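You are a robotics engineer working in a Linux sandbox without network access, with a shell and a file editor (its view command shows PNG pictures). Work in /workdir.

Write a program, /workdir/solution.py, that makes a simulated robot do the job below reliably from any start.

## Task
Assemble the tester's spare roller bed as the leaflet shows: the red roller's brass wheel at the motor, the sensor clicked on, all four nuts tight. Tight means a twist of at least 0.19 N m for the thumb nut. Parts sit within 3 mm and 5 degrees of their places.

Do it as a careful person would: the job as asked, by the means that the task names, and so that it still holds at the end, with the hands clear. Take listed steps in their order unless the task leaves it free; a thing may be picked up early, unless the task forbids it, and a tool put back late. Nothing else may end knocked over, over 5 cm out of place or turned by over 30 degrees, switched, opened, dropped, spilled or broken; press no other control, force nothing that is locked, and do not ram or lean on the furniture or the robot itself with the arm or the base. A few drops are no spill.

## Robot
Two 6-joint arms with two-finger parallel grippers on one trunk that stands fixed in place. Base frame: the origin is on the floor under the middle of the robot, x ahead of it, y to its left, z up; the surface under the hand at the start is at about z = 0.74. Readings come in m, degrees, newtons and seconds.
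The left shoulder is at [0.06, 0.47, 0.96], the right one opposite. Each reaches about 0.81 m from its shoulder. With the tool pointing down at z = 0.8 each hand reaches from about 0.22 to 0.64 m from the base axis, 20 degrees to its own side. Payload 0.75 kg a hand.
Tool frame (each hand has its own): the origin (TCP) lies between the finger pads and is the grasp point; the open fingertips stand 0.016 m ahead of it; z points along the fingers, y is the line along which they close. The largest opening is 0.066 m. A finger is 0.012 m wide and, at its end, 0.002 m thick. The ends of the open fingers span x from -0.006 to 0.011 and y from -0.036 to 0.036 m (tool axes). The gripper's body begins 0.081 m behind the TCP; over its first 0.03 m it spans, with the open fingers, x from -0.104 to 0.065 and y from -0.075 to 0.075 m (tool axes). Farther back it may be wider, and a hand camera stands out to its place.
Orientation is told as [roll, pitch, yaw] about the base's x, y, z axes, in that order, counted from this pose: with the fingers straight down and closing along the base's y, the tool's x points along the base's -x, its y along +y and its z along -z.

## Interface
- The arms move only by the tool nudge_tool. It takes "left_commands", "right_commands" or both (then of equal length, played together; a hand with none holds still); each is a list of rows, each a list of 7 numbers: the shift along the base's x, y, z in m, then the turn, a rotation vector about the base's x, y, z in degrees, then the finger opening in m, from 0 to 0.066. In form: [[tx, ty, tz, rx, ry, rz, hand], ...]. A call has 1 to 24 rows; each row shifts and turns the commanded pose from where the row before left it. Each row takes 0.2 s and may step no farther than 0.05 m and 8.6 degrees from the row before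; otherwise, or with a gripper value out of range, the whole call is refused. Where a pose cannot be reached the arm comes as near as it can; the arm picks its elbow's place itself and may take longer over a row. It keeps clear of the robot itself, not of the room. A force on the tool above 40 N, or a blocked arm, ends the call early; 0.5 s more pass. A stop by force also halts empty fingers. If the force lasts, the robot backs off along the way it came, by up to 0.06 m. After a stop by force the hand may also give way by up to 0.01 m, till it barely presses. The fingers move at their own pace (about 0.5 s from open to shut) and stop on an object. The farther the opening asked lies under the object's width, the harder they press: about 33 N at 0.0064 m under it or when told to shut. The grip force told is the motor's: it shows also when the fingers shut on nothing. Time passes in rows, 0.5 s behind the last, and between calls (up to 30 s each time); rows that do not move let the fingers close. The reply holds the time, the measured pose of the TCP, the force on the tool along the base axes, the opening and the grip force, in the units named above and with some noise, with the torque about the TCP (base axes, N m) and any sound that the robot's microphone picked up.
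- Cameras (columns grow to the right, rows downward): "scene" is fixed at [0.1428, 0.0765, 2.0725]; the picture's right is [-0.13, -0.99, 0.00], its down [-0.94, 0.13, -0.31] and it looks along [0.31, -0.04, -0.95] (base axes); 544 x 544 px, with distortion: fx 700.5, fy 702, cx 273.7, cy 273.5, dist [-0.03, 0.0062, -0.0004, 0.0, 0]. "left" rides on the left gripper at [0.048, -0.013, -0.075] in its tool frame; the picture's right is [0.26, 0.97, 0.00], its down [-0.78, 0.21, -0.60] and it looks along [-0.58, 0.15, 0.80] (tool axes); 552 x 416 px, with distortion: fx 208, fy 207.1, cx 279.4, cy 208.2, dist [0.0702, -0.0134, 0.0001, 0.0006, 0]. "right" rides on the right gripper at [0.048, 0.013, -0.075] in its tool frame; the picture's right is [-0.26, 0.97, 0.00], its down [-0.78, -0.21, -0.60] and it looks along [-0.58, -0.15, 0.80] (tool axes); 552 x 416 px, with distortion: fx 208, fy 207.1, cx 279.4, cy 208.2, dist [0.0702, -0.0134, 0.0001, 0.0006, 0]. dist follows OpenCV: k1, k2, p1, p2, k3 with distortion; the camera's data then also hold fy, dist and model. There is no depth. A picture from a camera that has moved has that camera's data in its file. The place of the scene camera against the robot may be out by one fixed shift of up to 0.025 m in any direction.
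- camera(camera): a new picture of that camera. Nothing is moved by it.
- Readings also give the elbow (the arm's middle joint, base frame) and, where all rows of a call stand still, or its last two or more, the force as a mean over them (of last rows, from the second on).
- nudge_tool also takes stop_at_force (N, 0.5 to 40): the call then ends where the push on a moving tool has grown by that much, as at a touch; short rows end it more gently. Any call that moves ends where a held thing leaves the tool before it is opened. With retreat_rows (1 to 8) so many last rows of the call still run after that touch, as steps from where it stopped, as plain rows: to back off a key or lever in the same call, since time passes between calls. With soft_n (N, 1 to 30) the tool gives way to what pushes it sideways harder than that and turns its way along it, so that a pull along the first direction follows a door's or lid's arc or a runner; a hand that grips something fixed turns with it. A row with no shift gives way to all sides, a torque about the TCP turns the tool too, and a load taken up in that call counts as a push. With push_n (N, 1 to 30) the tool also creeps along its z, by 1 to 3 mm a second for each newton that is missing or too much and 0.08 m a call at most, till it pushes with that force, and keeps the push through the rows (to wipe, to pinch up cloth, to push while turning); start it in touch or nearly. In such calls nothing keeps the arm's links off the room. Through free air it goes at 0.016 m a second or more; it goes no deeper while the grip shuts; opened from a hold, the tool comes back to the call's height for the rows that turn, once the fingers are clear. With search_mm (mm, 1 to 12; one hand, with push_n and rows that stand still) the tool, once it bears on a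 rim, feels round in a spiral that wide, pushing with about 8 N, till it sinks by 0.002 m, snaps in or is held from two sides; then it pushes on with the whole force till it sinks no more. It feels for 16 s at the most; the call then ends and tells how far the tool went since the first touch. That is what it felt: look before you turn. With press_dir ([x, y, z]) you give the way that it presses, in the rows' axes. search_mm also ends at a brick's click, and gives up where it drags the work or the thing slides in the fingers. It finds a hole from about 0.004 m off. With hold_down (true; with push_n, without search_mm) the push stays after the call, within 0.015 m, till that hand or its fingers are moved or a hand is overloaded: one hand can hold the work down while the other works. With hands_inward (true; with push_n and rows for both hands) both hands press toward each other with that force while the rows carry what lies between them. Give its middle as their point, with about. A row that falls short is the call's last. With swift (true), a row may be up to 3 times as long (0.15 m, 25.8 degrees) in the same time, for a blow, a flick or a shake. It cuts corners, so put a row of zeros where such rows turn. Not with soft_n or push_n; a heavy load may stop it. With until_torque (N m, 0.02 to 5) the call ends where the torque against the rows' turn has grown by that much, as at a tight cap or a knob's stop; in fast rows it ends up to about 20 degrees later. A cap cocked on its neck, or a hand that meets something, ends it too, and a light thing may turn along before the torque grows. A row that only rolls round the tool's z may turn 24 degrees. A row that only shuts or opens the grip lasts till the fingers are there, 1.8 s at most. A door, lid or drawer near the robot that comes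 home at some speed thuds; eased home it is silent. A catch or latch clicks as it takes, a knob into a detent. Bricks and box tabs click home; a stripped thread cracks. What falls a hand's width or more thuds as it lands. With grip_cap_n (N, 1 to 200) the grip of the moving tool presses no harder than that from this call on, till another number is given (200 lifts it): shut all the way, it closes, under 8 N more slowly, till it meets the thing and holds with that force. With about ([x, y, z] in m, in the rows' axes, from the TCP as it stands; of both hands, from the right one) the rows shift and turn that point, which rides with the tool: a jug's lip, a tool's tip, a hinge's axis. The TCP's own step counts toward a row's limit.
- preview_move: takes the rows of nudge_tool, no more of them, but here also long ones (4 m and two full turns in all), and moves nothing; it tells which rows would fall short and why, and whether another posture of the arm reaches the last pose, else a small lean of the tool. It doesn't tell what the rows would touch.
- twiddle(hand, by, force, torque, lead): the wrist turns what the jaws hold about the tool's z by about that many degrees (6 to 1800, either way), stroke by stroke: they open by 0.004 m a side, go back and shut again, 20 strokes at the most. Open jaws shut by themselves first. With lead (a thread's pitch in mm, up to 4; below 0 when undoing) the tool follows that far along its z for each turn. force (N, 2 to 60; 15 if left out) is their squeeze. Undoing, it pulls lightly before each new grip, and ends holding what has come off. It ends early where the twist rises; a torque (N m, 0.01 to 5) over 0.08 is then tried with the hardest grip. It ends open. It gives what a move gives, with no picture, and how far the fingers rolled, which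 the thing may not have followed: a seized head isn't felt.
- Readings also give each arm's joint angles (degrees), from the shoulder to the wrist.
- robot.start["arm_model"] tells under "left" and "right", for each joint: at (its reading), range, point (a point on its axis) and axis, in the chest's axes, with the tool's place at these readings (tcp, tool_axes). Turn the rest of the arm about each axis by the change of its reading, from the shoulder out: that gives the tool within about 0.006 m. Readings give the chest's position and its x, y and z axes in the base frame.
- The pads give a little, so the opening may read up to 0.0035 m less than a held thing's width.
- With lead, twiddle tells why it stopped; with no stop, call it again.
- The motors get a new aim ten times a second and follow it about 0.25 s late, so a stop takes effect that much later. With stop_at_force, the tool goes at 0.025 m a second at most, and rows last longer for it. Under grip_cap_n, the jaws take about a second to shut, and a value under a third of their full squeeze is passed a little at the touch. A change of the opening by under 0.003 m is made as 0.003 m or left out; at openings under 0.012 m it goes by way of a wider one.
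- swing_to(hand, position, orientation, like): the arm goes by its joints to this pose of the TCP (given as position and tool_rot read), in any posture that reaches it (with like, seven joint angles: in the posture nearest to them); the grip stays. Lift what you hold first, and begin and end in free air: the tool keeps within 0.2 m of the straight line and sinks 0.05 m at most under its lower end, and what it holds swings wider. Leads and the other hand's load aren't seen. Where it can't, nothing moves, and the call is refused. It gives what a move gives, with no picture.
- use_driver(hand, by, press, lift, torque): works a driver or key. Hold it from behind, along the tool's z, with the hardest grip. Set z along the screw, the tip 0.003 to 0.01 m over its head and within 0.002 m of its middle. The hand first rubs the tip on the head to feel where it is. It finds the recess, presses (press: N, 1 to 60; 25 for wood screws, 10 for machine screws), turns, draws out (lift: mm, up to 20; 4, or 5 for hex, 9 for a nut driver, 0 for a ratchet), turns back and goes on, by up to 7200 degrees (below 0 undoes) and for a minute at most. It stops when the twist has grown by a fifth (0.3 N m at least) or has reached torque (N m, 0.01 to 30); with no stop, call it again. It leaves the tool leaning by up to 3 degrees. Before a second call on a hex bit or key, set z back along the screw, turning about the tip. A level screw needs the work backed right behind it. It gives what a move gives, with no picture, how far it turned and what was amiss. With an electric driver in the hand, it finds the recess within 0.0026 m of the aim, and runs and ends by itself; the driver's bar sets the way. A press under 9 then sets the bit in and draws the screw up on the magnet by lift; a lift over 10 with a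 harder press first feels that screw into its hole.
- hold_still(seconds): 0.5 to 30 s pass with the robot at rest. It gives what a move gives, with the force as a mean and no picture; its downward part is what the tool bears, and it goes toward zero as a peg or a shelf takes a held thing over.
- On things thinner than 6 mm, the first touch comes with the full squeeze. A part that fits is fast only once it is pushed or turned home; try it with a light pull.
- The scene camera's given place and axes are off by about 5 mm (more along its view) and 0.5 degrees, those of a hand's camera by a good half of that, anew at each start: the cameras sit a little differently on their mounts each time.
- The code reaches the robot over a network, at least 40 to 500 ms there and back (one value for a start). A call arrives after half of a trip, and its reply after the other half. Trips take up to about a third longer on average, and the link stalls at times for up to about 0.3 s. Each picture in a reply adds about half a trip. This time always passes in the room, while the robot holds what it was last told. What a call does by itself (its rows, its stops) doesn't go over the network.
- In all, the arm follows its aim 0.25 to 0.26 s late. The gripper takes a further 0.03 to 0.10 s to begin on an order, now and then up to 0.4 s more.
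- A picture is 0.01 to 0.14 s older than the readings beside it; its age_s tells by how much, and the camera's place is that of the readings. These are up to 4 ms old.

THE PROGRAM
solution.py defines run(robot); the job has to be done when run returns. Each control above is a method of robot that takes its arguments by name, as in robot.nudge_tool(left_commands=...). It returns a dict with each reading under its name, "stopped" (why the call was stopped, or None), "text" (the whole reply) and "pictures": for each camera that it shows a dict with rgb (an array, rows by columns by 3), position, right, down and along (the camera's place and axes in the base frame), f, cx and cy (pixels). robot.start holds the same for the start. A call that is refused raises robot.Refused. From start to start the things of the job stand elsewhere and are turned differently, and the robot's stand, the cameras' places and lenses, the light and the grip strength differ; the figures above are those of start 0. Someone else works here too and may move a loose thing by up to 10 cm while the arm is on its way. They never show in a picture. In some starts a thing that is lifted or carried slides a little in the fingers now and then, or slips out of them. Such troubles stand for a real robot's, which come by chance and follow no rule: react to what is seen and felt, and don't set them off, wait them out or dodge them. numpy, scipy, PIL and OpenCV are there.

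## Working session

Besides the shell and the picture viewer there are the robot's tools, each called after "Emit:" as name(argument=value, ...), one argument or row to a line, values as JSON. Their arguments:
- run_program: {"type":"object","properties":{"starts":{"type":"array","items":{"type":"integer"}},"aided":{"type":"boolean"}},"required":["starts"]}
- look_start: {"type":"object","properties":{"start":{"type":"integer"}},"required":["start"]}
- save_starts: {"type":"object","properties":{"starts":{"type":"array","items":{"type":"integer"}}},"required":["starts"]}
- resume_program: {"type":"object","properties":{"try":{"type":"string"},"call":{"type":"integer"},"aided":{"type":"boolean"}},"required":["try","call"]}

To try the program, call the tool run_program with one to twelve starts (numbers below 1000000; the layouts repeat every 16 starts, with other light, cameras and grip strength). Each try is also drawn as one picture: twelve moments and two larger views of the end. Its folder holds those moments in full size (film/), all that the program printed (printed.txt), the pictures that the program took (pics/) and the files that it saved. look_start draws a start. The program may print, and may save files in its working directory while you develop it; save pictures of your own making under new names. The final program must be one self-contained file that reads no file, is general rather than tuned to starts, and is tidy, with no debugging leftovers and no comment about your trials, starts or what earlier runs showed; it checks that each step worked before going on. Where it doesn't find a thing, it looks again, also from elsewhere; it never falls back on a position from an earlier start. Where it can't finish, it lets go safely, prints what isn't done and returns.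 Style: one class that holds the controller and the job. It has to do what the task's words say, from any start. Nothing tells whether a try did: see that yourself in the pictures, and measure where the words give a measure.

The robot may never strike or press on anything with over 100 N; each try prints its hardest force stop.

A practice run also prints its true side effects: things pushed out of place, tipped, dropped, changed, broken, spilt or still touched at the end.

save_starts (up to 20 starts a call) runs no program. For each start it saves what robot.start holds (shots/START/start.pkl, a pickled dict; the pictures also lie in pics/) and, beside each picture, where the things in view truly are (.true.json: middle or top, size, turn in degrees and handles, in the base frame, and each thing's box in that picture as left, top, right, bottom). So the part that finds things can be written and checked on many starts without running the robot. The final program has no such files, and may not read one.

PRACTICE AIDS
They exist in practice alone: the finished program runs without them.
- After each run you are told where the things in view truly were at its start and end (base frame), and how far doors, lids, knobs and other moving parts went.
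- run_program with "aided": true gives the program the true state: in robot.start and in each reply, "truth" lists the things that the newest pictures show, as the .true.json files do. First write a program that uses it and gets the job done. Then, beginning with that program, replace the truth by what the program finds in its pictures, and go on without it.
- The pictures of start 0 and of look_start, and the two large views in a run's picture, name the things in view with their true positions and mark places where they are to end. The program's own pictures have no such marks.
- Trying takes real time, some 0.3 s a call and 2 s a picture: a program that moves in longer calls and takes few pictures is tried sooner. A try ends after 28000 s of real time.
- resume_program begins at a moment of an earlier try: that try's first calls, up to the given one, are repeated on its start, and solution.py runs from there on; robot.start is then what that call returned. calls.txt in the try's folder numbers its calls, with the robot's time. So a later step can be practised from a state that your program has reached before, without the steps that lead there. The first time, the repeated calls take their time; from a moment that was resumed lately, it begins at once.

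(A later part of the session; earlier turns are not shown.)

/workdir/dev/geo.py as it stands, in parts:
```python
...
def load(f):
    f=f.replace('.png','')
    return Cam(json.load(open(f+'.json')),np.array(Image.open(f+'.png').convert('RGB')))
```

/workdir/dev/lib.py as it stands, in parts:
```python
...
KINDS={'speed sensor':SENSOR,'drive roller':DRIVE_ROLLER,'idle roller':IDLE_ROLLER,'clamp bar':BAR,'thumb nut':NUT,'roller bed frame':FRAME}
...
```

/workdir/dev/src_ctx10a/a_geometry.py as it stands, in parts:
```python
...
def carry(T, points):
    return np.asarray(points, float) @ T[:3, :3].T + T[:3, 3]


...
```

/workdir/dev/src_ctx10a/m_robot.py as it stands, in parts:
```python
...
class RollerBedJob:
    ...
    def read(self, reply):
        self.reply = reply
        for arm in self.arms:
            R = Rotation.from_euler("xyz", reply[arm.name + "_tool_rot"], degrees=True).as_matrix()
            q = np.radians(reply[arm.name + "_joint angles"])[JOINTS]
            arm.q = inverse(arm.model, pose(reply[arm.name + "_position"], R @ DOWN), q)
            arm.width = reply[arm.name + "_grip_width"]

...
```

```bash
cd /tmp/w; cat > /workdir/dev/t72.py <<'E'
exec(open('/workdir/dev/lib.py').read())
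class Un(pickle.Unpickler):
    def persistent_load(s,n): return KINDS[n]
rows=[]
for d in sorted(sum([glob.glob('/workdir/runs/%s_start*'%r) for r in sys.argv[1:]],[])):
    L=open(d+'/log.txt').read().splitlines(); n0=int(d.split('start')[1])
    ck=[l.split()[0] for l in L if 'fit_part ====' in l][0]
    j=RollerBedJob.__new__(RollerBedJob); vars(j).update(Un(open(d+'/ck_%s.pkl'%ck,'rb')).load()[0])
    S=carry(j.bed(),STUDS); r=np.min([np.linalg.norm((S-a.shoulder-j.state[a.shift])[:,:2],axis=1) for a in j.arms],0)
    r0=np.min([np.linalg.norm((S-a.shoulder)[:,:2],axis=1) for a in j.arms],0)
    spots=[l for l in L if 'best_spot' in l]; t=np.array(re.findall(r'\[([^\]]*)\]',spots[0])[1].split(),float)
    x=j.state[BED]; rows.append((r.max(),'%s L%d pulls %d reach %.0f (%.0f) near %.0f at %.0f %.0f %.1f target %.0f %.0f %s'%(d[14:],n0%16,len(spots)-1,r.max()*1e3,r0.max()*1e3,S[:,0].min()*1e3,x[0]*1e3,x[1]*1e3,np.degrees(x[2]),t[0]*1e3,t[1]*1e3,'BLOCKED'*any('blocked' in l and 'pull_frame' in l for l in L))))
for r in sorted(rows)[::-1][:26]: print(r[1])
print(len(rows),sum('BLOCKED' in r[1] for r in rows),[r[1] for r in rows if 'pulls 1' not in r[1]])
E
python3 /workdir/dev/t72.py 037 040 041 042 043; cd /workdir; grep -h "feel_frame\|best_spot" runs/043_start122/log.txt | cut -c1-120;  grep -h "feel_frame\|best_spot\|STOPP" runs/043_start116/log.txt | cut -c1-120
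```

```text
043_start122 L10 pulls 1 reach 594 (594) near 262 at 360 -32 -0.1 target 350 -20 
043_start110 L14 pulls 1 reach 593 (592) near 257 at 358 -22 -3.5 target 360 -10 
042_start94 L14 pulls 1 reach 592 (592) near 261 at 362 -20 -2.9 target 360 -10 
042_start101 L5 pulls 1 reach 592 (592) near 266 at 368 10 184.4 target 360 -0 
040_start74 L10 pulls 2 reach 591 (591) near 245 at 347 -30 -3.8 target 350 -20 
040_start69 L5 pulls 2 reach 590 (592) near 260 at 363 10 185.9 target 360 -0 
037_start30 L14 pulls 2 reach 590 (589) near 252 at 357 -12 -6.4 target 360 -10 
040_start78 L14 pulls 2 reach 589 (588) near 259 at 360 -16 -2.9 target 360 -10 
037_start26 L10 pulls 4 reach 588 (589) near 242 at 346 -22 -5.9 target 350 -20 
037_start21 L5 pulls 2 reach 588 (588) near 256 at 361 1 188.2 target 360 -0 
041_start37 L5 pulls 1 reach 586 (586) near 260 at 361 9 184.0 target 360 -0 
041_start46 L14 pulls 1 reach 584 (584) near 253 at 353 -22 -1.2 target 350 -10 
037_start24 L8 pulls 2 reach 580 (581) near 258 at 359 -5 -3.4 target 360 -0 
043_start116 L4 pulls 2 reach 580 (579) near 262 at 361 -8 -0.9 target 360 -0 BLOCKED
037_start28 L12 pulls 1 reach 579 (577) near 264 at 362 -7 -0.1 target 360 -0 
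040_start76 L12 pulls 1 reach 579 (578) near 266 at 364 -6 -0.2 target 360 -0 
041_start88 L8 pulls 1 reach 578 (579) near 268 at 366 -5 -0.1 target 360 -0 
043_start113 L1 pulls 1 reach 577 (577) near 269 at 367 2 -180.2 target 360 -0 
042_start100 L4 pulls 2 reach 577 (577) near 264 at 363 -4 -1.0 target 360 -0 BLOCKED
042_start108 L12 pulls 1 reach 577 (575) near 266 at 364 -3 -0.1 target 360 -0 
040_start68 L4 pulls 1 reach 576 (578) near 265 at 364 -5 -0.3 target 360 -0 
041_start92 L12 pulls 1 reach 576 (574) near 266 at 364 1 -0.5 target 370 0 
043_start124 L12 pulls 1 reach 576 (575) near 263 at 362 -2 -0.4 target 360 -0 
042_start97 L1 pulls 1 reach 574 (575) near 265 at 363 1 -179.4 target 360 -0 
040_start65 L1 pulls 1 reach 574 (574) near 267 at 365 -0 -180.1 target 360 -0 
041_start81 L1 pulls 1 reach 574 (574) near 266 at 364 -2 -180.0 target 360 -0 
60 4 ['037_start21 L5 pulls 2 reach 588 (588) near 256 at 361 1 188.2 target 360 -0 ', '037_start24 L8 pulls 2 reach 580 (581) near 258 at 359 -5 -3.4 target 360 -0 ', '037_start26 L10 pulls 4 reach 588 (589) near 242 at 346 -22 -5.9 target 350 -20 ', '037_start30 L14 pulls 2 reach 590 (589) near 252 at 357 -12 -6.4 target 360 -10 ', '040_start69 L5 pulls 2 reach 590 (592) near 260 at 363 10 185.9 target 360 -0 ', '040_start74 L10 pulls 2 reach 591 (591) near 245 at 347 -30 -3.8 target 350 -20 ', '040_start78 L14 pulls 2 reach 589 (588) near 259 at 360 -16 -2.9 target 360 -10 ', '042_start100 L4 pulls 2 reach 577 (577) near 264 at 363 -4 -1.0 target 360 -0 BLOCKED', '043_start116 L4 pulls 2 reach 580 (579) near 262 at 361 -8 -0.9 target 360 -0 BLOCKED']
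23   best_spot -> [ 0.59 -0.07  0.29] [ 0.35 -0.02  0.  ] 544.2
38   feel_frame -> [572.8 -66.8  14.5] [ 24. -16.  -0.] [22.  0. -1.]
39   feel_frame -> [546.4 -62.8  11. ] [ 25. -15.  -1.] [19.  3. -0.]
40   feel_frame -> [521.2 -59.7   9.9] [24. -7.  2.] [21.  3.  0.]
41   feel_frame -> [496.5 -55.7   9.3] [ 25. -13.   0.] [20.  4. -0.]
42   feel_frame -> [469.9 -50.4   8.4] [ 22. -13.  -2.] [16.  4.  0.]
43   feel_frame -> [445.  -45.5   6.9] [ 23. -12.  -1.] [18. -0. -0.]
44   feel_frame -> [421.2 -40.5   5.8] [22. -6.  3.] [19. -5.  2.]
45   feel_frame -> [398.1 -34.6   4. ] [20. -4.  4.] [18. -5.  4.]
46   feel_frame -> [369.3 -30.1   1.8] [19. -4.  5.] [16.  0.  1.]
47   feel_frame -> [359.2 -29.1   0.1] [18. -7.  6.] [17. -4. -1.]
48   feel_frame -> [358.1 -29.2  -0. ] [17. -6.  8.] [18. -2. -0.]
49   feel_frame -> [358.1 -29.1  -0. ] [ 20. -12.   6.] [17. -5. -1.]
57   best_spot -> [ 0.36 -0.03 -0.  ] [ 0.35 -0.02 -0.  ] 10.4
23   best_spot -> [0.58 0.01 0.09] [ 0.36 -0.   -0.  ] 583.8
40   feel_frame -> [561.9   7.9   3.9] [21. -6. -6.] [20.  7. -0.]
41   feel_frame -> [537.    4.8   2.9] [22. -4. -4.] [18.  6.  0.]
42   feel_frame -> [510.7   3.5   2.9] [26. -9. -9.] [15.  3.  1.]
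43   feel_frame -> [487.5   1.5   3. ] [24. -7. -7.] [18.  3.  3.]
44   feel_frame -> [462.8   0.    2.3] [20. -4.  2.] [21.  7. -2.]
45   feel_frame -> [438.   -2.3   1.1] [21.  1.  4.] [18. -2.  7.]
46   feel_frame -> [413.   -1.7   0.8] [23. -2.  1.] [17. -1.  5.]
47 STOPPED stopped in row 4 (left hand): the arm was blocked; the commanded pose is now the measured one ['persist', 'br
57   best_spot -> [ 0.4  -0.    0.01] [ 0.36 -0.   -0.  ] 70.0
69   feel_frame -> [394.1  -3.7   0.7] [16.  1.  0.] [17.  2. -0.]
70   feel_frame -> [371.2  -6.2  -0.9] [18. -8. -4.] [18.  8. -6.]
71   feel_frame -> [360.2  -6.7  -0.8] [18. -2.  1.] [12. -3. -0.]
79   best_spot -> [ 0.36 -0.01 -0.02] [ 0.36 -0.   -0.  ] 3.0
```

```bash
cd /workdir; wc -l src/*; cat src/n_pull*; cat dev/hook.py
```

```text
  113 src/a_geometry.py
  172 src/b_models.py
  208 src/c_vision.py
  107 src/c_wide.py
  122 src/d_kinds.py
  318 src/m_robot.py
   90 src/m_seek.py
  135 src/n_pull.py
  354 src/o_handle.py
  148 src/p_nuts.py
 1767 total

    # Pulling the frame within reach

    def study_frame(self, arm):
        """Looks at the frame from three sides, which shows how the arm's readings are off."""
        self.park(but=arm)
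        seen = 0
        for height, swing in ((0.16, 0), (0.12, 0.8), (0.1, -0.8)):
            middle = self.bed()[:3, 3]
            outward = heading(middle - arm.shoulder)
            point = middle + yawed(outward + swing / 2) @ (-0.07, 0, height)
            self.travel(arm, self.leaning(arm, point, outward + swing))
            seen += self.sight_frame(self.look(arm)) is not None
        if seen < 2:
            raise Setback("the frame isn't where it was seen")

    def obstacles(self, but=None):
        parts = [surface(part.kind.shape, part.T) for part in self.parts if part is not but]
        return np.vstack([*parts, self.trays, UP])

    def unhandiness(self, spots):
        """How far (mm) the places on the frame are out of easy reach, for rows of x, y, yaw."""
        def placed(points):
            flat = np.array(points)[:, :2] @ (1, 1j)
            return (spots[:, :2] @ (1, 1j))[:, None] + np.exp(1j * spots[:, 2:]) * flat

        def beyond(arm, points, reach):
            return (abs(placed(points) - arm.shoulder[:2] @ (1, 1j)) - reach).clip(0) / MM

        left, right = (beyond(arm, STUDS, 0.575) for arm in self.arms)
        near = sum(weight * (x - placed(STUDS).real).clip(0) / MM
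                   for x, weight in ((0.245, 1), (0.265, 0.3)))
        bars = beyond(self.right, STUDS * (0, 1, 1), 0.575)
        rollers = beyond(self.left, [(x * MM, 0) for x in NOTCHES], 0.585)
        middle = beyond(self.right, [(0, 0)], 0.575)
        return (np.c_[near, np.minimum(left, right), middle].sum(1)
                + 0.15 * bars.sum(1) + 0.08 * rollers.sum(1) + 0.02 * right.sum(1))

    def best_spot(self):
        """Where to pull the frame along a clear straight way, and what that gains."""
        here = self.state[BED]
        square = here[2] - wrap(here[2], np.pi / 2)
        spots = np.array(list(product(np.arange(0.3, 0.42, 0.005), np.arange(-0.08, 0.07, 0.005), [square])))
        points = self.obstacles()[:, :2] @ (1, 1j)
        points = points[abs(points - (here[:2] @ (1, 1j) + 0.35) / 2) < 0.32]
        cost = self.unhandiness(spots)
        for t in np.arange(0.125, 1.1, 0.125):
            way = here + t * (spots - here)
            local = (points - (way[:, :2] @ (1, 1j))[:, None]) * np.exp(-1j * way[:, 2:]) - 0.0185j
            outside = np.maximum(abs(local.real) - 0.114, abs(local.imag) - 0.0956)
            cost += 0.3 * (10 - outside.min(1, initial=1) / MM).clip(0)
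        return spots[cost.argmin()], self.unhandiness(here[None])[0] - cost.min()

    def take_frame(self):
        """Each hand grips one of the two nearest rail ends."""
        bed = self.bed()
        teeth = sorted(STUDS * (0.945, 1, 0.32), key=lambda tooth: carry(bed, tooth)[0])[:2]
        teeth = np.array(sorted(teeth, key=lambda tooth: -carry(bed, tooth)[1]))
        width = 0.016 if teeth[0, 1] == teeth[1, 1] else 0.0345
        if teeth[:, 1].min() > 0:
            teeth[:, 0] = teeth[:, 0].clip(-0.05)  # clear of the motor
        across = np.degrees(heading(teeth[0] - teeth[1]))
        for arm, tooth in zip(self.arms, teeth):
            options = [pose(tooth) @ grip_at(-2, across + 90 * (arm.side - 1), lean, roll)
                       for roll in (0, -6, 6, -12, 12) for lean in range(22, 46, 2)]
            grip = next((G for G in options if self.reaches(arm, bed @ G, (0, 0.04))), None)
            if grip is None:
                raise Setback("the frame is out of reach")
            arm.opening = width + 0.011
            self.travel(arm, pose(UP * 0.045) @ bed @ grip)
            goal = self.see_frame(self.look(arm)) @ grip
            self.settle(arm, pose(UP * 0.025) @ goal)
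            self.move(arm, goal, step=0.015)
            self.settle(arm, goal, within=2.5 * MM)
        for arm in self.arms:
            self.grip(arm, 0)
        if any(abs(arm.width - width) > 4 * MM for arm in self.arms):
            raise Setback("the frame isn't in the fingers")

    def feel_frame(self, held):
        """Takes the held frame's place from where the fingertips are; returns how far it has come."""
        ends = [carry(self.tool(arm), FINGERTIPS) for arm in self.arms]
        teeth = [carry(grip, FINGERTIPS) for grip in held]
        yaw = heading(ends[0] - ends[1]) - heading(teeth[0] - teeth[1])
        x, y, _ = np.mean(ends, 0) - yawed(yaw) @ np.mean(teeth, 0)
        change = wrap((x, y, yaw) - self.state[BED])
        self.state[BED] += change
        return np.linalg.norm(change[:2])

    def pull_frame(self, spot):
        """Pulls in short stages; the aims lead by as much as the soft joints fall behind."""
        start = self.state[BED].copy()
        self.take_frame()
        self.loosen_frame(8, 3)
        held = [inv(self.bed()) @ self.tool(arm) for arm in self.arms]
        widths = [arm.width for arm in self.arms]
        way = (spot - start) * (1, 1, 0)
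        leads, steer = np.zeros((2, 6)), np.zeros(3)
        for arm, lead in zip(self.arms, leads):
            sideways = np.cross(unit(self.tool(arm)[:3, 3] - arm.shoulder), unit(way))[2]
            lead[0] = -arm.side * WAIST_LEAD * sideways
        stages = int(np.linalg.norm(way) / 0.025) + 1
        for stage in range(1, stages + 5):
            wanted, aims = start + min(stage / stages, 1) * (spot - start), {}
            for arm, lead, grip in zip(self.arms, leads, held):
                aim = self.joints_for(arm, frame_at(*wanted + steer) @ grip) + lead + arm.sag
                aims[arm.name] = np.linspace(arm.aim, aim, 5)[1:]
            if self.send(aims):
                break
            progress, behind = self.feel_frame(held), wanted - self.state[BED]
            if stage >= stages and min(5 * progress, np.linalg.norm(behind * (1, 0.6, 0.06))) < 4 * MM:
                break
            for arm, lead, grip in zip(self.arms, leads, held):
                lag = self.joints_for(arm, frame_at(*wanted) @ grip) - arm.q
                lead[:] = (lead + 0.6 * lag).clip(-1.2 * WAIST_LEAD, 1.2 * WAIST_LEAD)
            steer[2] = np.clip(steer[2] + behind[2], -0.12, 0.12)
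        self.send({arm.name: [arm.q + arm.sag] for arm in self.arms})
        for arm, width in zip(self.arms, widths):
            self.grip(arm, width + 0.011)
        self.park()

    def see_frame(self, view):
        bed = self.sight_frame(view)
        if bed is None:
            raise Setback("the frame isn't where it was seen")
        return bed

    def bring_frame_near(self):
        for worthwhile in (10, 30, 30):
            spot, gain = self.best_spot()
            if gain < worthwhile:
                return
            self.park()
            self.pull_frame(spot)
            self.find_frame()
exec(open('/workdir/dev/lib.py').read())
import traceback
NOTHING=object(); LOG=[]; WATCH=True
def say(*a):
    print(*a,file=open('log.txt','a'))
class Counted:
    def __init__(s,robot,n=0): s._r=robot; s.n=n; s.start=robot.start; s.Refused=robot.Refused; s.truth=[]; s.last=None
    def __getattr__(s,k):
        f=getattr(s._r,k)
        def g(**kw):
            t=time.time()
            try: r=f(**kw)
            except s.Refused as e: say(s.n,'REFUSED',k,str(e)[:200]); raise
            s.n+=1; s.last=r; print(s.n,k,'%.2f'%t,'%.2f'%(time.time()-t),r.get('time'),file=open('times.txt','a'))
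            if r.get('truth'): s.truth=r['truth']
            if 'JOB' in globals() and hasattr(JOB,'state'): pickle.dump((s.n,k,kw,{a:b for a,b in r.items() if a not in('pictures','text')},[(a.aim,a.sag) for a in JOB.arms],JOB.state,[f.name for f in traceback.extract_stack() if f.filename=='all.py']),open('calls.pkl','ab'))
            if r.get('stopped') and 'torque grew' not in r['stopped']: say(s.n,'STOPPED',r['stopped'][:110],[f.name for f in traceback.extract_stack() if f.filename=='all.py'][-4:])
            for l in r.get('text','').splitlines():
                if k!='camera' and not l.startswith(('time','left_','right_','chest','left joints','right joints','stopped','stops so far')): say(s.n,'TEXT',l[:200])
            return r
        return g
_search=search
_joined=joined
def joined(placed):
    r=_joined(placed); r.placed=placed; return r
def N(): return JOB.robot.n if 'JOB' in globals() else 0
def search(view,shape,guess,doubt,others=(),**k):
    t=time.time(); fit=_search(view,shape,guess,doubt,others,**k)
    i=len(LOG); LOG.append(1)
    say(N(),'   fit%d'%i,getattr(shape,'name','frame' if hasattr(shape,'placed') else 'fingers'),'score %.2f sup %.0f'%(fit.score,fit.support),mmdeg(untwist(inv(guess)@fit.T)))
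    os.makedirs('fits',exist_ok=True)
    d={k:v for k,v in vars(view).items() if k not in('image','arm','rgb','free')}
    d['rgb']=cv2.imencode('.jpg',view.rgb,[1,95])[1]; d['free']=cv2.imencode('.png',view.free.astype(np.uint8))[1]
    nm=lambda s:getattr(s,'name',None) or s
    if hasattr(shape,'placed'): shape=Record(placed=[(a.name,T.copy()) for a,T in shape.placed])
    pickle.dump((d,nm(shape),guess,doubt,[(nm(s),T) for s,T in others],fit),open('fits/%03d.pkl'%i,'wb'))
    return fit
def truth_pose(o):
    T=pose(o['centre'],yawed(np.radians(o['yaw']))); n=o['name']
    if 'frame' in n: T=T@pose((0,-0.0185,0)); T[2,3]=PLATE_TOP
    up={'speed sensor':0.0117,'thumb nut':0.0075,'clamp bar':0.0058}.get(n,0)
    return T@pose((0,-0.008*(n=='drive roller'),up))
class Pk(pickle.Pickler):
    def persistent_id(s,o):
        for n,k in KINDS.items():
            if o is k: return n
class Un(pickle.Unpickler):
    def persistent_load(s,n): return KINDS[n]
def checkpoint(job,name):
    r=job.robot; d=dict(vars(job)); d.pop('robot'); Pk(open('ck_%s.pkl'%name,'wb')).dump((d,r.n,r.truth))
def restore(robot,path):
    global JOB
    d,n,tr=Un(open(path,'rb')).load(); JOB=job=RollerBedJob.__new__(RollerBedJob); vars(job).update(d); job.robot=Counted(robot,n); job.robot.truth=tr; return job
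def tell_truth(j,names=None):
    j.look(); tr=j.robot.truth; F=[truth_pose(o) for o in tr if 'frame' in o['name']]
    for o in tr:
        if F and o['name'] in KINDS and o['name']!='roller bed frame':
            p=carry(inv(F[0]),o['centre'])*1e3
            if abs(p[0])<130 and abs(p[1])<100 and (names is None or names in o['name']): say('   TRUE',o['name'],p,'yaw %.0f'%wrap(o['yaw']-np.degrees(heading(F[0][:3,0])),360),'tilt',o['tilt'])
def watch(name,before=None,after=None):
    f=getattr(RollerBedJob,name)
    def g(s,*a,**k):
        if before:
            m=before(s,*a,**k)
            if m is not None: say(N(),name,*m)
        try: r=f(s,*a,**k)
        except Setback as e:
            if not getattr(e,'told',0): e.told=1; say(N(),'SETBACK in',name,':',e)
            raise
        if after and after(s,r,*a,**k)[0] is not NOTHING: say(N(),' ',name,'->',*after(s,r,*a,**k))
        return r
    setattr(RollerBedJob,name,g)
def _ck(s,tag): checkpoint(s,str(N())); return tag,'t%.0f'%s.reply['time']
def lean_of(T): return 'lean %.0f roll %.0f yaw %.0f'%(np.degrees(np.arccos(np.clip(-T[2,2],-1,1))),np.degrees(np.arcsin(T[2,1])),np.degrees(heading(-T[:3,0])))
watch('fit_part',lambda s,k,seat:_ck(s,'==== %s %s'%(k.name,seat[:2,3]*1e3)))
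watch('screw_down',lambda s,n:_ck(s,'===='),lambda s,r,n:('turned %.0f'%n.turned,))
watch('bring_frame_near',lambda s:_ck(s,'===='),lambda s,r:(s.state[BED],'unhandy %.1f'%s.unhandiness(s.state[BED][None])[0]))
watch('calibrate',lambda s:('====',)); watch('recover',lambda s:_ck(s,''))
watch('best_spot',None,lambda s,r:(s.state[BED],r[0],'%.1f'%r[1])); watch('find_frame',None,lambda s,r:(s.state[BED],))
watch('spot_parts',None,lambda s,r,v,k:[v.arm.name if v.arm else 'scene']+['%s(%.0f %.0f %.2f)'%(p.kind.name[:1]+p.kind.name[-3:],*p.T[:2,3]*1e3,p.merit) for p in s.parts])
watch('pick',lambda s,a,p,g:(a.name,p.T[:3,3]*1e3,'tilt %.0f'%np.degrees(np.arccos(min(1,p.T[2,2]))),lean_of(p.T@g)),lambda s,r,a,p,g:(a.width,mmdeg(untwist(g@p.in_hand))))
watch('free_place',None,lambda s,r,a:(r[:3,3],lean_of(r)))
watch('lower',None,lambda s,r,a,g,h:(r,mmdeg(gap(pose(UP*h)@g,s.tool(a))),lean_of(g),s.reply[a.name+'_force']))
watch('looks_seated',None,lambda s,r,*a:(r,)); watch('holds_fast',None,lambda s,r,*a:(r,))
watch('run_nut',None,lambda s,r,a,n:(a.name,r,'%.0f'%n.turned,a.width,s.twist_on(a))); watch('wring_nut',None,lambda s,r,a:(r,a.width))
for _n in('move','press','take_nut','take_frame','sight_part','sight_held','aim_at','hover','find'): watch(_n)
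def run(robot):
    global JOB
    t=time.time(); JOB=j=RollerBedJob(Counted(robot)); j.assemble(); tell_truth(j); say('END t%.0f real %.0f cpu %.0f'%(j.reply['time'],time.time()-t,time.process_time()))
def load_calls(run):
    f=open('/workdir/runs/%s/calls.pkl'%run,'rb'); out=[]
    while True:
        try: out.append(Record(**dict(zip('n k kw r arms state stack'.split(),pickle.load(f)))))
        except EOFError: return out
watch('make_room',None,lambda s,r,v,b:(r,b.T[:3,3]*1e3)); watch('slide',None,lambda s,r,a,p,w:(p*1e3,w*1e3,lean_of(s.tool(a))))
watch('feel_frame',None,lambda s,r,h:((s.state[BED]*(1e3,1e3,57.3)).round(1),*[np.round(s.reply[a.name+'_force']) for a in s.arms]))
watch('fetch')

watch('check_grip'); watch('accept',None,lambda s,r,v,p,f,*a:(r,'%.2f'%f.score,p.T[:3,3]*1e3,'tilt %.0f'%np.degrees(np.arccos(min(1,p.T[2,2])))) if not r or len(p.lifts)>1 else (NOTHING,))
watch('stays_seated',None,lambda s,r,*a:(r,))
watch('sidestep',None,lambda s,r,v,p,g:('%.0f'%((inv(g)@r)[1,3]*1e3),))
watch('note',lambda s,p,v:None,lambda s,r,p,v:('STRAY',p.kind.name,'%.2f'%p.merit,carry(inv(s.bed()),p.T[:3,3])*1e3) if len(p.lifts)>1 else (NOTHING,))
```

```bash
cd /workdir; cat src/m_robot*; cat src/p_nuts*
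```

```text
JOINTS = [0, 1, 3, 4, 5, 6]
EASY_RANGE = np.radians([[-165, -95, 10, -100, 20, -168], [165, 66, 165, 100, 118, 168]])
FRICTION_LEAD = 0.9 * np.radians([0.2, 0.83, 0.45, 0.13, 0.26, 0.22])
STIFFNESS = np.array([43, 265, 227, 10.4, 37, 10.4])
WRIST_BEHIND_TOOL, WRIST_REACH, ARM_LENGTH = 0.2, 0.59, 0.601
GRIPPER_BODY = [(x, y * s, -0.09) for x, y in ((0.065, 0.075), (-0.065, 0.075), (-0.104, 0.04))
                for s in (-1, 1)] + [(0.08, 0, -0.065)]
WORK_AREA = np.array(list(product(np.arange(0.26, 0.7, 0.03), np.arange(-0.5, 0.42, 0.03), [TABLE])))
WAIST_LEAD = np.radians(5)
STAND_EDGE = 0.124, 0.8045
WIDE_OPEN = 0.066
FAIR_MERIT, GOOD_MERIT = 1.15, 1.3
TRAVEL_HEIGHT = TABLE + 0.12
STROKE, SLOW_FROM, LEAST_TURN, NUT_GAPE = 300, 2000, 1700, 0.037
SURE_TWIST, FULL_TWIST = 0.27, 0.36
SCENE, BED = slice(18, 24), slice(24, 27)
FELL_SHORT = "the arm can't get there"
WARNINGS = ("leant on", "the arm touches something"), ("short by", FELL_SHORT)


def stand_gap(T, opening):
    """The room between a hand, taken as six balls, and the edge of the robot's stand."""
    balls = np.array([(0, opening / 2 + 0.006, -0.032, 0.08), (0, opening / 2 + 0.002, -0.079, 0.098),
                      (-0.079, 0.038, -0.13, 0.077)])
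    balls = np.r_[balls, balls * (1, -1, 1, 1)]
    beyond = (carry(T, balls[:, :3])[:, ::2] - STAND_EDGE).clip(0)
    return (np.linalg.norm(beyond, axis=1) - balls[:, 3]).min()


def frame_at(x, y, yaw):
    return pose((x, y, PLATE_TOP), yawed(yaw))


class Setback(Exception):
    """A step did not work out."""


class RollerBedJob:
    def __init__(self, robot):
        self.robot = robot
        self.left, self.right = self.arms = self.new_arm("left", 1), self.new_arm("right", -1)
        self.read(robot.start)
        for arm in self.arms:
            reading, arm.aim = forward(arm.model, arm.q)[0], arm.q
            arm.mount = inv(reading) @ make_view(robot.start["pictures"][arm.name]).T
            arm.told_mount = arm.mount
        self.parts, self.fitted, self.misses, self.trays = [], [], [], np.zeros((0, 3))
        self.least_merit, self.attempt, self.dropped = FAIR_MERIT, 0, set()
        self.reset_state()

    def reset_state(self):
        """Per arm six joint offsets and a shift, then the scene camera's error and the frame's x, y, yaw."""
        arm_doubt = np.r_[np.radians([1, 1, 1, 2.5, 2.5, 2.5]), [4 * MM] * 3]
        scene_doubt = np.r_[[15 * MM] * 3, np.radians([0.5] * 3)]
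        self.doubt = np.diag(np.r_[arm_doubt, arm_doubt, scene_doubt, 1, 1, 1] ** 2)
        self.state, self.calibrated = np.zeros(27), False

    def new_arm(self, name, side):
        told, chest = self.robot.start["arm_model"][name], self.robot.start["chest position"]
        model = Record(zero=np.radians(told["at"])[JOINTS], axes=unit(np.array(told["axis"]))[JOINTS],
                       points=np.add(told["point"], chest)[JOINTS],
                       limits=np.radians(np.add(told["range"], (1.5, -1.5)))[JOINTS].T,
                       home=pose(np.add(told["tcp"], chest), squared_up(told["tool_axes"])))
        first = 0 if side > 0 else 9
        return Record(name=name, side=side, model=model, shoulder=model.points[1], sag=np.zeros(6),
                      offsets=slice(first, first + 6), shift=slice(first + 6, first + 9),
                      opening=WIDE_OPEN, held=None, parked=False)

    # Where the hands truly are

    def read(self, reply):
        self.reply = reply
        for arm in self.arms:
            R = Rotation.from_euler("xyz", reply[arm.name + "_tool_rot"], degrees=True).as_matrix()
            q = np.radians(reply[arm.name + "_joint angles"])[JOINTS]
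            arm.q = inverse(arm.model, pose(reply[arm.name + "_position"], R @ DOWN), q)
            arm.width = reply[arm.name + "_grip_width"]

    def tool(self, arm, q=None, state=None):
        q, state = arm.q if q is None else q, self.state if state is None else state
        return pose(state[arm.shift]) @ forward(arm.model, q + state[arm.offsets])[0]

    def wrist_for(self, arm, goal):
        """The way from the shoulder to the wrist when the tool is at the goal."""
        return carry(goal, (0, 0, -WRIST_BEHIND_TOOL)) - self.state[arm.shift] - arm.shoulder

    def stretch(self, arm, goal):
        return np.linalg.norm(self.wrist_for(arm, goal))

    def joints_for(self, arm, goal, q=None):
        """The joint angles that bring the tool to the goal, or as near as the arm is long."""
        offsets, wrist = self.state[arm.offsets], self.wrist_for(arm, goal)
        if q is None:
            roll = wrap(heading(-goal[:3, 0]) - heading(wrist))
            q = np.array([-arm.side * heading(wrist), 0.25, 1.35, 0, 1.55, arm.side * roll])
        short = unit(wrist) * max(0, np.linalg.norm(wrist) - ARM_LENGTH)
        return inverse(arm.model, pose(-self.state[arm.shift] - short) @ goal, q + offsets) - offsets

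    def reaches(self, arm, goal, rises=(0,)):
        """Whether the tool can take this pose, raised by each of these heights."""
        if any(self.stretch(arm, pose(UP * rise) @ goal) > WRIST_REACH for rise in rises):
            return False
        q = self.joints_for(arm, goal)
        in_range = np.all((EASY_RANGE[0] < q) & (q < EASY_RANGE[1]))
        return in_range and stand_gap(forward(arm.model, q)[0], 0.04) > 4 * MM

    def awkwardness(self, arm, goal, rises):
        if not self.reaches(arm, goal, rises):
            return np.inf
        return (10 * (1 + goal[2, 2]) + 0.1 * self.joints_for(arm, goal)[5] ** 2
                + 50 * max(0, self.stretch(arm, goal) - 0.565)
                + 50 * max(0, 0.025 - stand_gap(goal, 0.03)))

    def leaning(self, arm, point, yaw=None, rises=(0,)):
        """The most upright pose at a point; by default the camera is on the shoulder's side."""
        outward = heading(point - arm.shoulder)
        upright = yawed(outward if yaw is None else yaw) @ DOWN
        for lean in np.radians(np.arange(0, 60, 2)):
            goal = pose(point, turn(yawed(outward) @ (0, -lean, 0)) @ upright)
            if self.reaches(arm, goal, rises):
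                return goal
        raise Setback("a place is out of reach")

    # Moving

    def allowed(self, arm, q, margin):
        """The aim q, moved off the robot's stand and into the joints' ranges."""
        T, opening = forward(arm.model, q)[0], max(arm.opening, arm.width)
        while stand_gap(T, opening) < margin:
            T[0, 3] += MM
        return inverse(arm.model, T, q).clip(*arm.model.limits)

    def rest(self, arm):
        """Aims the arm at where it is, which makes its commanded pose known again."""
        arm.aim = self.allowed(arm, arm.q + arm.sag, 2 * MM)
        T = forward(arm.model, arm.aim)[0]
        angles = Rotation.from_matrix(T[:3, :3] @ DOWN).as_euler("xyz", degrees=True)
        self.read(self.robot.swing_to(hand=arm.name, position=T[:3, 3].tolist(),
                                      orientation=angles.tolist(),
                                      like=self.reply[arm.name + "_joint angles"]))

    def send(self, aims, margin=0, most_turn=8.4, **options):
        """Plays joint aims, given by arm name; returns why they weren't all played, or None."""
        arms = [arm for arm in self.arms if arm.name in aims]
        steps = []
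        for arm in arms:
            path = [arm.aim] + [self.allowed(arm, q, margin) for q in aims[arm.name]]
            poses = [forward(arm.model, q)[0] for q in path]
            steps.append([gap(A, B) for A, B in zip(poses, poses[1:])])
            arm.aim, arm.parked = path[-1], False
        steps = np.array(steps)
        steps[..., 3:] = np.degrees(steps[..., 3:])
        lengths = np.linalg.norm(steps.reshape(len(arms), -1, 2, 3), axis=3) / (0.048, most_turn)
        pieces = lengths.max((0, 2)).astype(int) + 1
        steps = np.repeat(steps / pieces[:, None], pieces, axis=1)
        for first in range(0, steps.shape[1], 24):
            rows = {arm.name + "_commands": [[*row, arm.opening] for row in own.tolist()]
                    for arm, own in zip(arms, steps[:, first:first + 24])}
            self.read(self.robot.nudge_tool(**rows, **options))
            remarks = [meaning for words, meaning in WARNINGS if words in self.reply["text"]]
            trouble = self.reply["stopped"] or next(iter(remarks), None)
            if trouble:
                for arm in self.arms:
                    self.rest(arm)
                return trouble
        return None

    def route(self, arm, goal, q, step, count=1):
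        """Joint angles along the straight way from q to the goal."""
        start, end = self.tool(arm, q)[:3, 3], self.joints_for(arm, goal)
        if np.abs(gap(self.tool(arm, end), goal)).max() > 0.02:
            raise Setback("a place is out of reach")
        line = goal[:3, 3] - start
        count = max(count, int(max(np.linalg.norm(line) / step, np.abs(end - q).max() / 0.12)) + 1)
        path = []
        for t in np.arange(1, count + 1) / count:
            blend = q + t * (end - q)
            T = pose(start + t * line, self.tool(arm, blend)[:3, :3])
            path.append(self.joints_for(arm, T, blend))
        return path

    def aims_along(self, arm, path):
        """Aims that lead each joint through its friction and make up for its sag."""
        way = np.clip(np.diff([arm.q, *path], axis=0) * len(path) / np.radians(0.12), -1, 1)
        lead = way * FRICTION_LEAD
        return np.array([arm.q + lead[0], *(path + lead), path[-1] + lead[-1], path[-1]]) + arm.sag

    def move(self, arm, *goals, step=0.03, free=True):
        """Takes the tool through the goals; a move in free air also shows how the arm sags."""
        for margin in (0, 0.012, 0.035):
            path = [arm.q]
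            for goal in goals:
                path += self.route(arm, goal, path[-1], step)
            trouble = self.send({arm.name: self.aims_along(arm, path[1:])}, margin)
            if trouble != FELL_SHORT:
                break
        if trouble:
            raise Setback(trouble)
        if free:
            arm.sag = arm.sag + (arm.aim - arm.sag - arm.q) * (0.4 if len(path) < 5 else 0.7)

    def give(self, arm):
        """How far the joints' aims have to lead for each newton of downward push."""
        return -forward(arm.model, arm.q)[1][2] / STIFFNESS

    def press(self, arm, *newtons):
        """Bears straight down with each of these forces in turn, from where the tool is."""
        self.send({arm.name: arm.q + arm.sag + np.outer(newtons, self.give(arm))})

    def roll(self, arm, degrees, step=23, **options):
        """Turns the last joint alone, clockwise as seen from above; False if it was stopped."""
        angles = np.r_[np.linspace(0, degrees, int(abs(degrees) / step) + 2)[1:], degrees, degrees]
        aims = arm.aim - np.outer(np.radians(angles), arm.side * np.eye(6)[5])
        return not self.send({arm.name: aims}, most_turn=24, **options)

    def settle(self, arm, goal, within=1.5 * MM, tries=5):
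        """Repeats a move until the tool rests close to the goal."""
        for _ in range(tries):
            error = gap(self.tool(arm), goal)
            if np.linalg.norm(error * (1, 1, 0.5, 0.03, 0.03, 0.03)) < within:
                return
            self.move(arm, goal)

    def raised(self, arm, T, height):
        """The pose lifted to at least this height, and drawn in as far as the reach demands."""
        T = pose(UP * max(0, height - T[2, 3])) @ T
        inward = unit((arm.shoulder - T[:3, 3]) * (1, 1, 0))
        for distance in np.arange(0, 0.1, 0.004):
            if self.reaches(arm, pose(distance * inward) @ T):
                return pose(distance * inward) @ T
        return T

    def travel(self, arm, goal):
        here = self.tool(arm)
        self.move(arm, self.raised(arm, here, TRAVEL_HEIGHT), self.raised(arm, goal, TRAVEL_HEIGHT),
                  goal, step=0.04)

    def park(self, but=None):
        for arm in self.arms:
            if arm is not but and not arm.parked:
                self.travel(arm, self.leaning(arm, np.array([0.3, 0.48 * arm.side, 1.0])))
                arm.parked = True

    def grip(self, arm, opening, **options):
        arm.opening = opening
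        rows = {arm.name + "_commands": [[0, 0, 0, 0, 0, 0, opening]] * 3}
        self.read(self.robot.nudge_tool(**rows, **options))

    # Seeing

    def look(self, arm=None):
        """A view from a hand's camera, or else from the scene camera."""
        name = arm.name if arm else "scene"
        view = make_view(self.robot.camera(camera=name)["pictures"][name])
        view.arm, view.told = arm, view.T
        if arm:
            view.q = arm.q = inverse(arm.model, view.told @ inv(arm.told_mount), arm.q)
            cover(view, finger_shape(arm.width), inv(arm.mount))
        view.T = self.eye(view, self.state)
        if not arm:
            for other in self.arms:
                cover(view, self.bulk(other), inv(view.T))
        return view

    def bulk(self, arm):
        """An arm as three rough solids."""
        tool, cube = self.tool(arm), 0.04 * np.array(list(product((-1, 1), repeat=3)))
        elbow, wrist = self.reply[arm.name + "_elbow"], carry(tool, (0, 0, -WRIST_BEHIND_TOOL))
        hand = np.r_[GRIPPER_BODY, cube / 2, cube + (0.07, 0, -0.08)]
        return Record(solids=[np.r_[cube + arm.shoulder, cube + elbow], np.r_[cube + elbow, cube + wrist],
                              np.r_[cube + wrist, carry(tool, hand)]])

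    def eye(self, view, state):
        if view.arm:
            return self.tool(view.arm, view.q, state) @ view.arm.mount
        return pose(state[SCENE][:3]) @ view.told @ pose(R=turn(state[SCENE][3:]))

    def bed(self, state=None):
        return frame_at(*(self.state if state is None else state)[BED])

    def bed_shape(self):
        return joined([(FRAME.shape, pose())] + [(part.kind.shape, part.seat) for part in self.fitted])

    def find_fingers(self, arm):
        """Learns from the open fingers in its picture how the camera sits on the hand."""
        view = make_view(self.robot.camera(camera=arm.name)["pictures"][arm.name])
        fit = search(view, finger_shape(arm.width), inv(arm.told_mount), spread(3, 0.3))
        if fit.score > 0.65:
            arm.mount = inv(fit.T)
        return fit.score > 0.65

    def foresee(self, view, state):
        """The frame's pose in the view, how it depends on the state, and what the state misses."""
        T = inv(self.eye(view, state)) @ self.bed(state)
        slopes = [untwist(inv(T) @ inv(self.eye(view, x)) @ self.bed(x)) * 1e5
                  for x in state + 1e-5 * np.eye(len(state))]
        return T, np.transpose(slopes), spread(0.7, 0.2, about=inv(T))

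    def sight_frame(self, view):
        """Fits the frame in a view and corrects the state; returns its pose as seen, or None."""
        T, H, noise = self.foresee(view, self.state)
        held = view.arm and view.arm.held
        others = [(held.kind.shape, inv(view.arm.mount @ T) @ held.in_hand)] if held else []
        fit = search(view, self.bed_shape(), T, H @ self.doubt @ H.T + noise, others)
        if fit.score < 0.42 - 0.007 * len(self.fitted) or fit.support < 40:
            return None
        noise = noise + np.linalg.inv(fit.information + np.eye(6))
        state = self.state
        for _ in range(3):
            T, H, _ = self.foresee(view, state)
            gain = self.doubt @ H.T @ np.linalg.inv(H @ self.doubt @ H.T + noise)
            state = self.state + gain @ (untwist(inv(T) @ fit.T) + H @ (state - self.state))
        self.state, self.doubt = state, self.doubt - gain @ H @ self.doubt
        view.T = self.eye(view, state)
        return view.T @ fit.T

    def loosen_frame(self, mm, degrees):
        self.doubt[BED, BED] += np.diag([mm * MM, mm * MM, np.radians(degrees)]) ** 2

    # Screwing the nuts down

    def twist_on(self, arm):
        return self.reply[arm.name + "_ft_torque"][2]

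    def take_nut(self, arm, nut, tool):
        """Centres the upright tool on a nut that is on its stud, and grips it."""
        sunk = min(0.5 + THREAD_PITCH * nut.turned / 360, STUD_TOP - RAIL_TOP - BAR_HEIGHT)
        nut.seat[2, 3] = (STUD_TOP + NUT_HEIGHT - sunk) * MM
        view = self.look(arm)
        guess = inv(view.T) @ self.bed() @ nut.seat
        fit = search(view, NUT.shape, guess, spread((3, 3, 1), (0.5, 0.5, 0.01)))
        nut.missed = nut.missed + 1 if fit.score < 0.42 else 0
        if nut.missed > 1:
            self.fitted.pop()
        if nut.missed:
            raise Setback("the nut doesn't show on its stud")
        goal = pose((view.T @ fit.T)[:3, 3]) @ grip_at(-11, np.degrees(heading(-tool[:3, 0])))
        if gap(goal, self.tool(arm))[2] > 0.01:
            self.settle(arm, pose(UP * 0.02) @ goal)
        self.settle(arm, goal, within=1.2 * MM)
        self.grip(arm, 0)
        if not 0.02 < arm.width < 0.028:
            raise Setback("the nut wasn't gripped")
        self.press(arm, 0)

    def run_nut(self, arm, nut):
        """One long stroke, slower near the seat; whether the nut came up against something."""
        pieces = 1 if nut.turned + STROKE < SLOW_FROM else 2
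        for _ in range(pieces):
            before = arm.q[5]
            step = 23 if nut.turned + STROKE / pieces < SLOW_FROM else 8
            free = self.roll(arm, STROKE / pieces, step, until_torque=0.15)
            nut.turned += abs(np.degrees(arm.q[5] - before))
            if not free or self.twist_on(arm) > 0.2:
                return True
        return False

    def wring_nut(self, arm):
        """Turns on in small steps until the nut is tight or the pads slip; returns the highest twist."""
        highest = 0
        for _ in range(8):
            self.roll(arm, 4, step=2)
            highest = max(highest, self.twist_on(arm))
            if highest > FULL_TWIST:
                break
        return highest

    def screw_down(self, nut):
        top = (self.bed() @ nut.seat)[:3, 3]
        arm = min(self.arms, key=lambda arm: np.linalg.norm(top - arm.shoulder))
        above = pose(top + UP * 0.03) @ grip_at(-11, np.degrees(heading(top - arm.shoulder)) + STROKE / 2)
        if self.stretch(arm, above) > WRIST_REACH + 0.01:
            raise Setback("the nut is out of reach")
        self.park(but=arm)
        arm.opening = NUT_GAPE
        self.travel(arm, above)
        self.settle(arm, above, within=3 * MM)
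        snug, twists = False, []
        for _ in range(20):
            self.take_nut(arm, nut, above)
            if snug:
                twists.append(self.wring_nut(arm))
                snug = twists[-1] > 0.17
            else:
                snug = self.run_nut(arm, nut)
            self.grip(arm, NUT_GAPE)
            if max(twists, default=0) > FULL_TWIST or sum(t > SURE_TWIST for t in twists) > 2:
                self.move(arm, pose(UP * 0.03) @ self.tool(arm), step=0.01)
                if nut.turned < LEAST_TURN:
                    raise Setback("a nut is tight before it is down")
                return
            self.roll(arm, arm.side * np.degrees(arm.aim[5]) - STROKE / 2)
        raise Setback("the nut doesn't get tight")

    # The job

    def recover(self):
        """Puts away what a hand holds, withdraws, and looks at everything anew."""
        for arm in self.arms:
            self.rest(arm)
            if arm.held and arm.width > 0.005:
                self.move(arm, self.raised(arm, self.tool(arm), TRAVEL_HEIGHT), step=0.01)
                self.set_down(arm)
            elif arm.held:
                self.dropped.add(arm.held.kind.name)
            arm.held = None
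            if arm.opening == 0:
                self.grip(arm, min(arm.width + 0.008, WIDE_OPEN))
        self.park()

    def persist(self, step, *arguments):
        """Does a step; after a setback it starts afresh, and after every third it calibrates anew."""
        for self.attempt in range(10):
            try:
                if self.attempt:
                    self.recover()
                if not self.calibrated or self.attempt in (3, 6, 9):
                    self.calibrate()
                elif self.attempt:
                    self.loosen_frame(3, 1)
                    self.find_frame()
                    self.survey()
                return step(*arguments)
            except (Setback, self.robot.Refused) as setback:
                reason = setback
        raise Setback(reason)

    def calibrate(self):
        self.reset_state()
        for arm in self.arms:
            self.rest(arm)
            self.find_fingers(arm)
        self.find_frame()
        for arm in self.arms:
            self.study_frame(arm)
        self.find_frame()
        self.survey()
        self.calibrated = True

    def add_part(self, index):
        kind, seat = LEAFLET[index]
        for _ in range(3):
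            if len(self.fitted) == index:
                self.fit_part(kind, seat)
        if len(self.fitted) == index:
            raise Setback(f"the {kind.name} doesn't stay in its seat")
        if kind is NUT:
            self.screw_down(self.fitted[index])

    def assemble(self):
        done = 0
        try:
            self.persist(self.bring_frame_near)
            for done in range(len(LEAFLET)):
                self.persist(self.add_part, done)
            print("The roller bed is assembled.")
        except Setback as setback:
            print(f"Stopped: {setback}. Not done:", ", ".join(kind.name for kind, _ in LEAFLET[done:]))
        try:
            self.recover()
        except (Setback, self.robot.Refused) as setback:
            print(f"The hands aren't parked: {setback}.")


def run(robot):
    RollerBedJob(robot).assemble()
```

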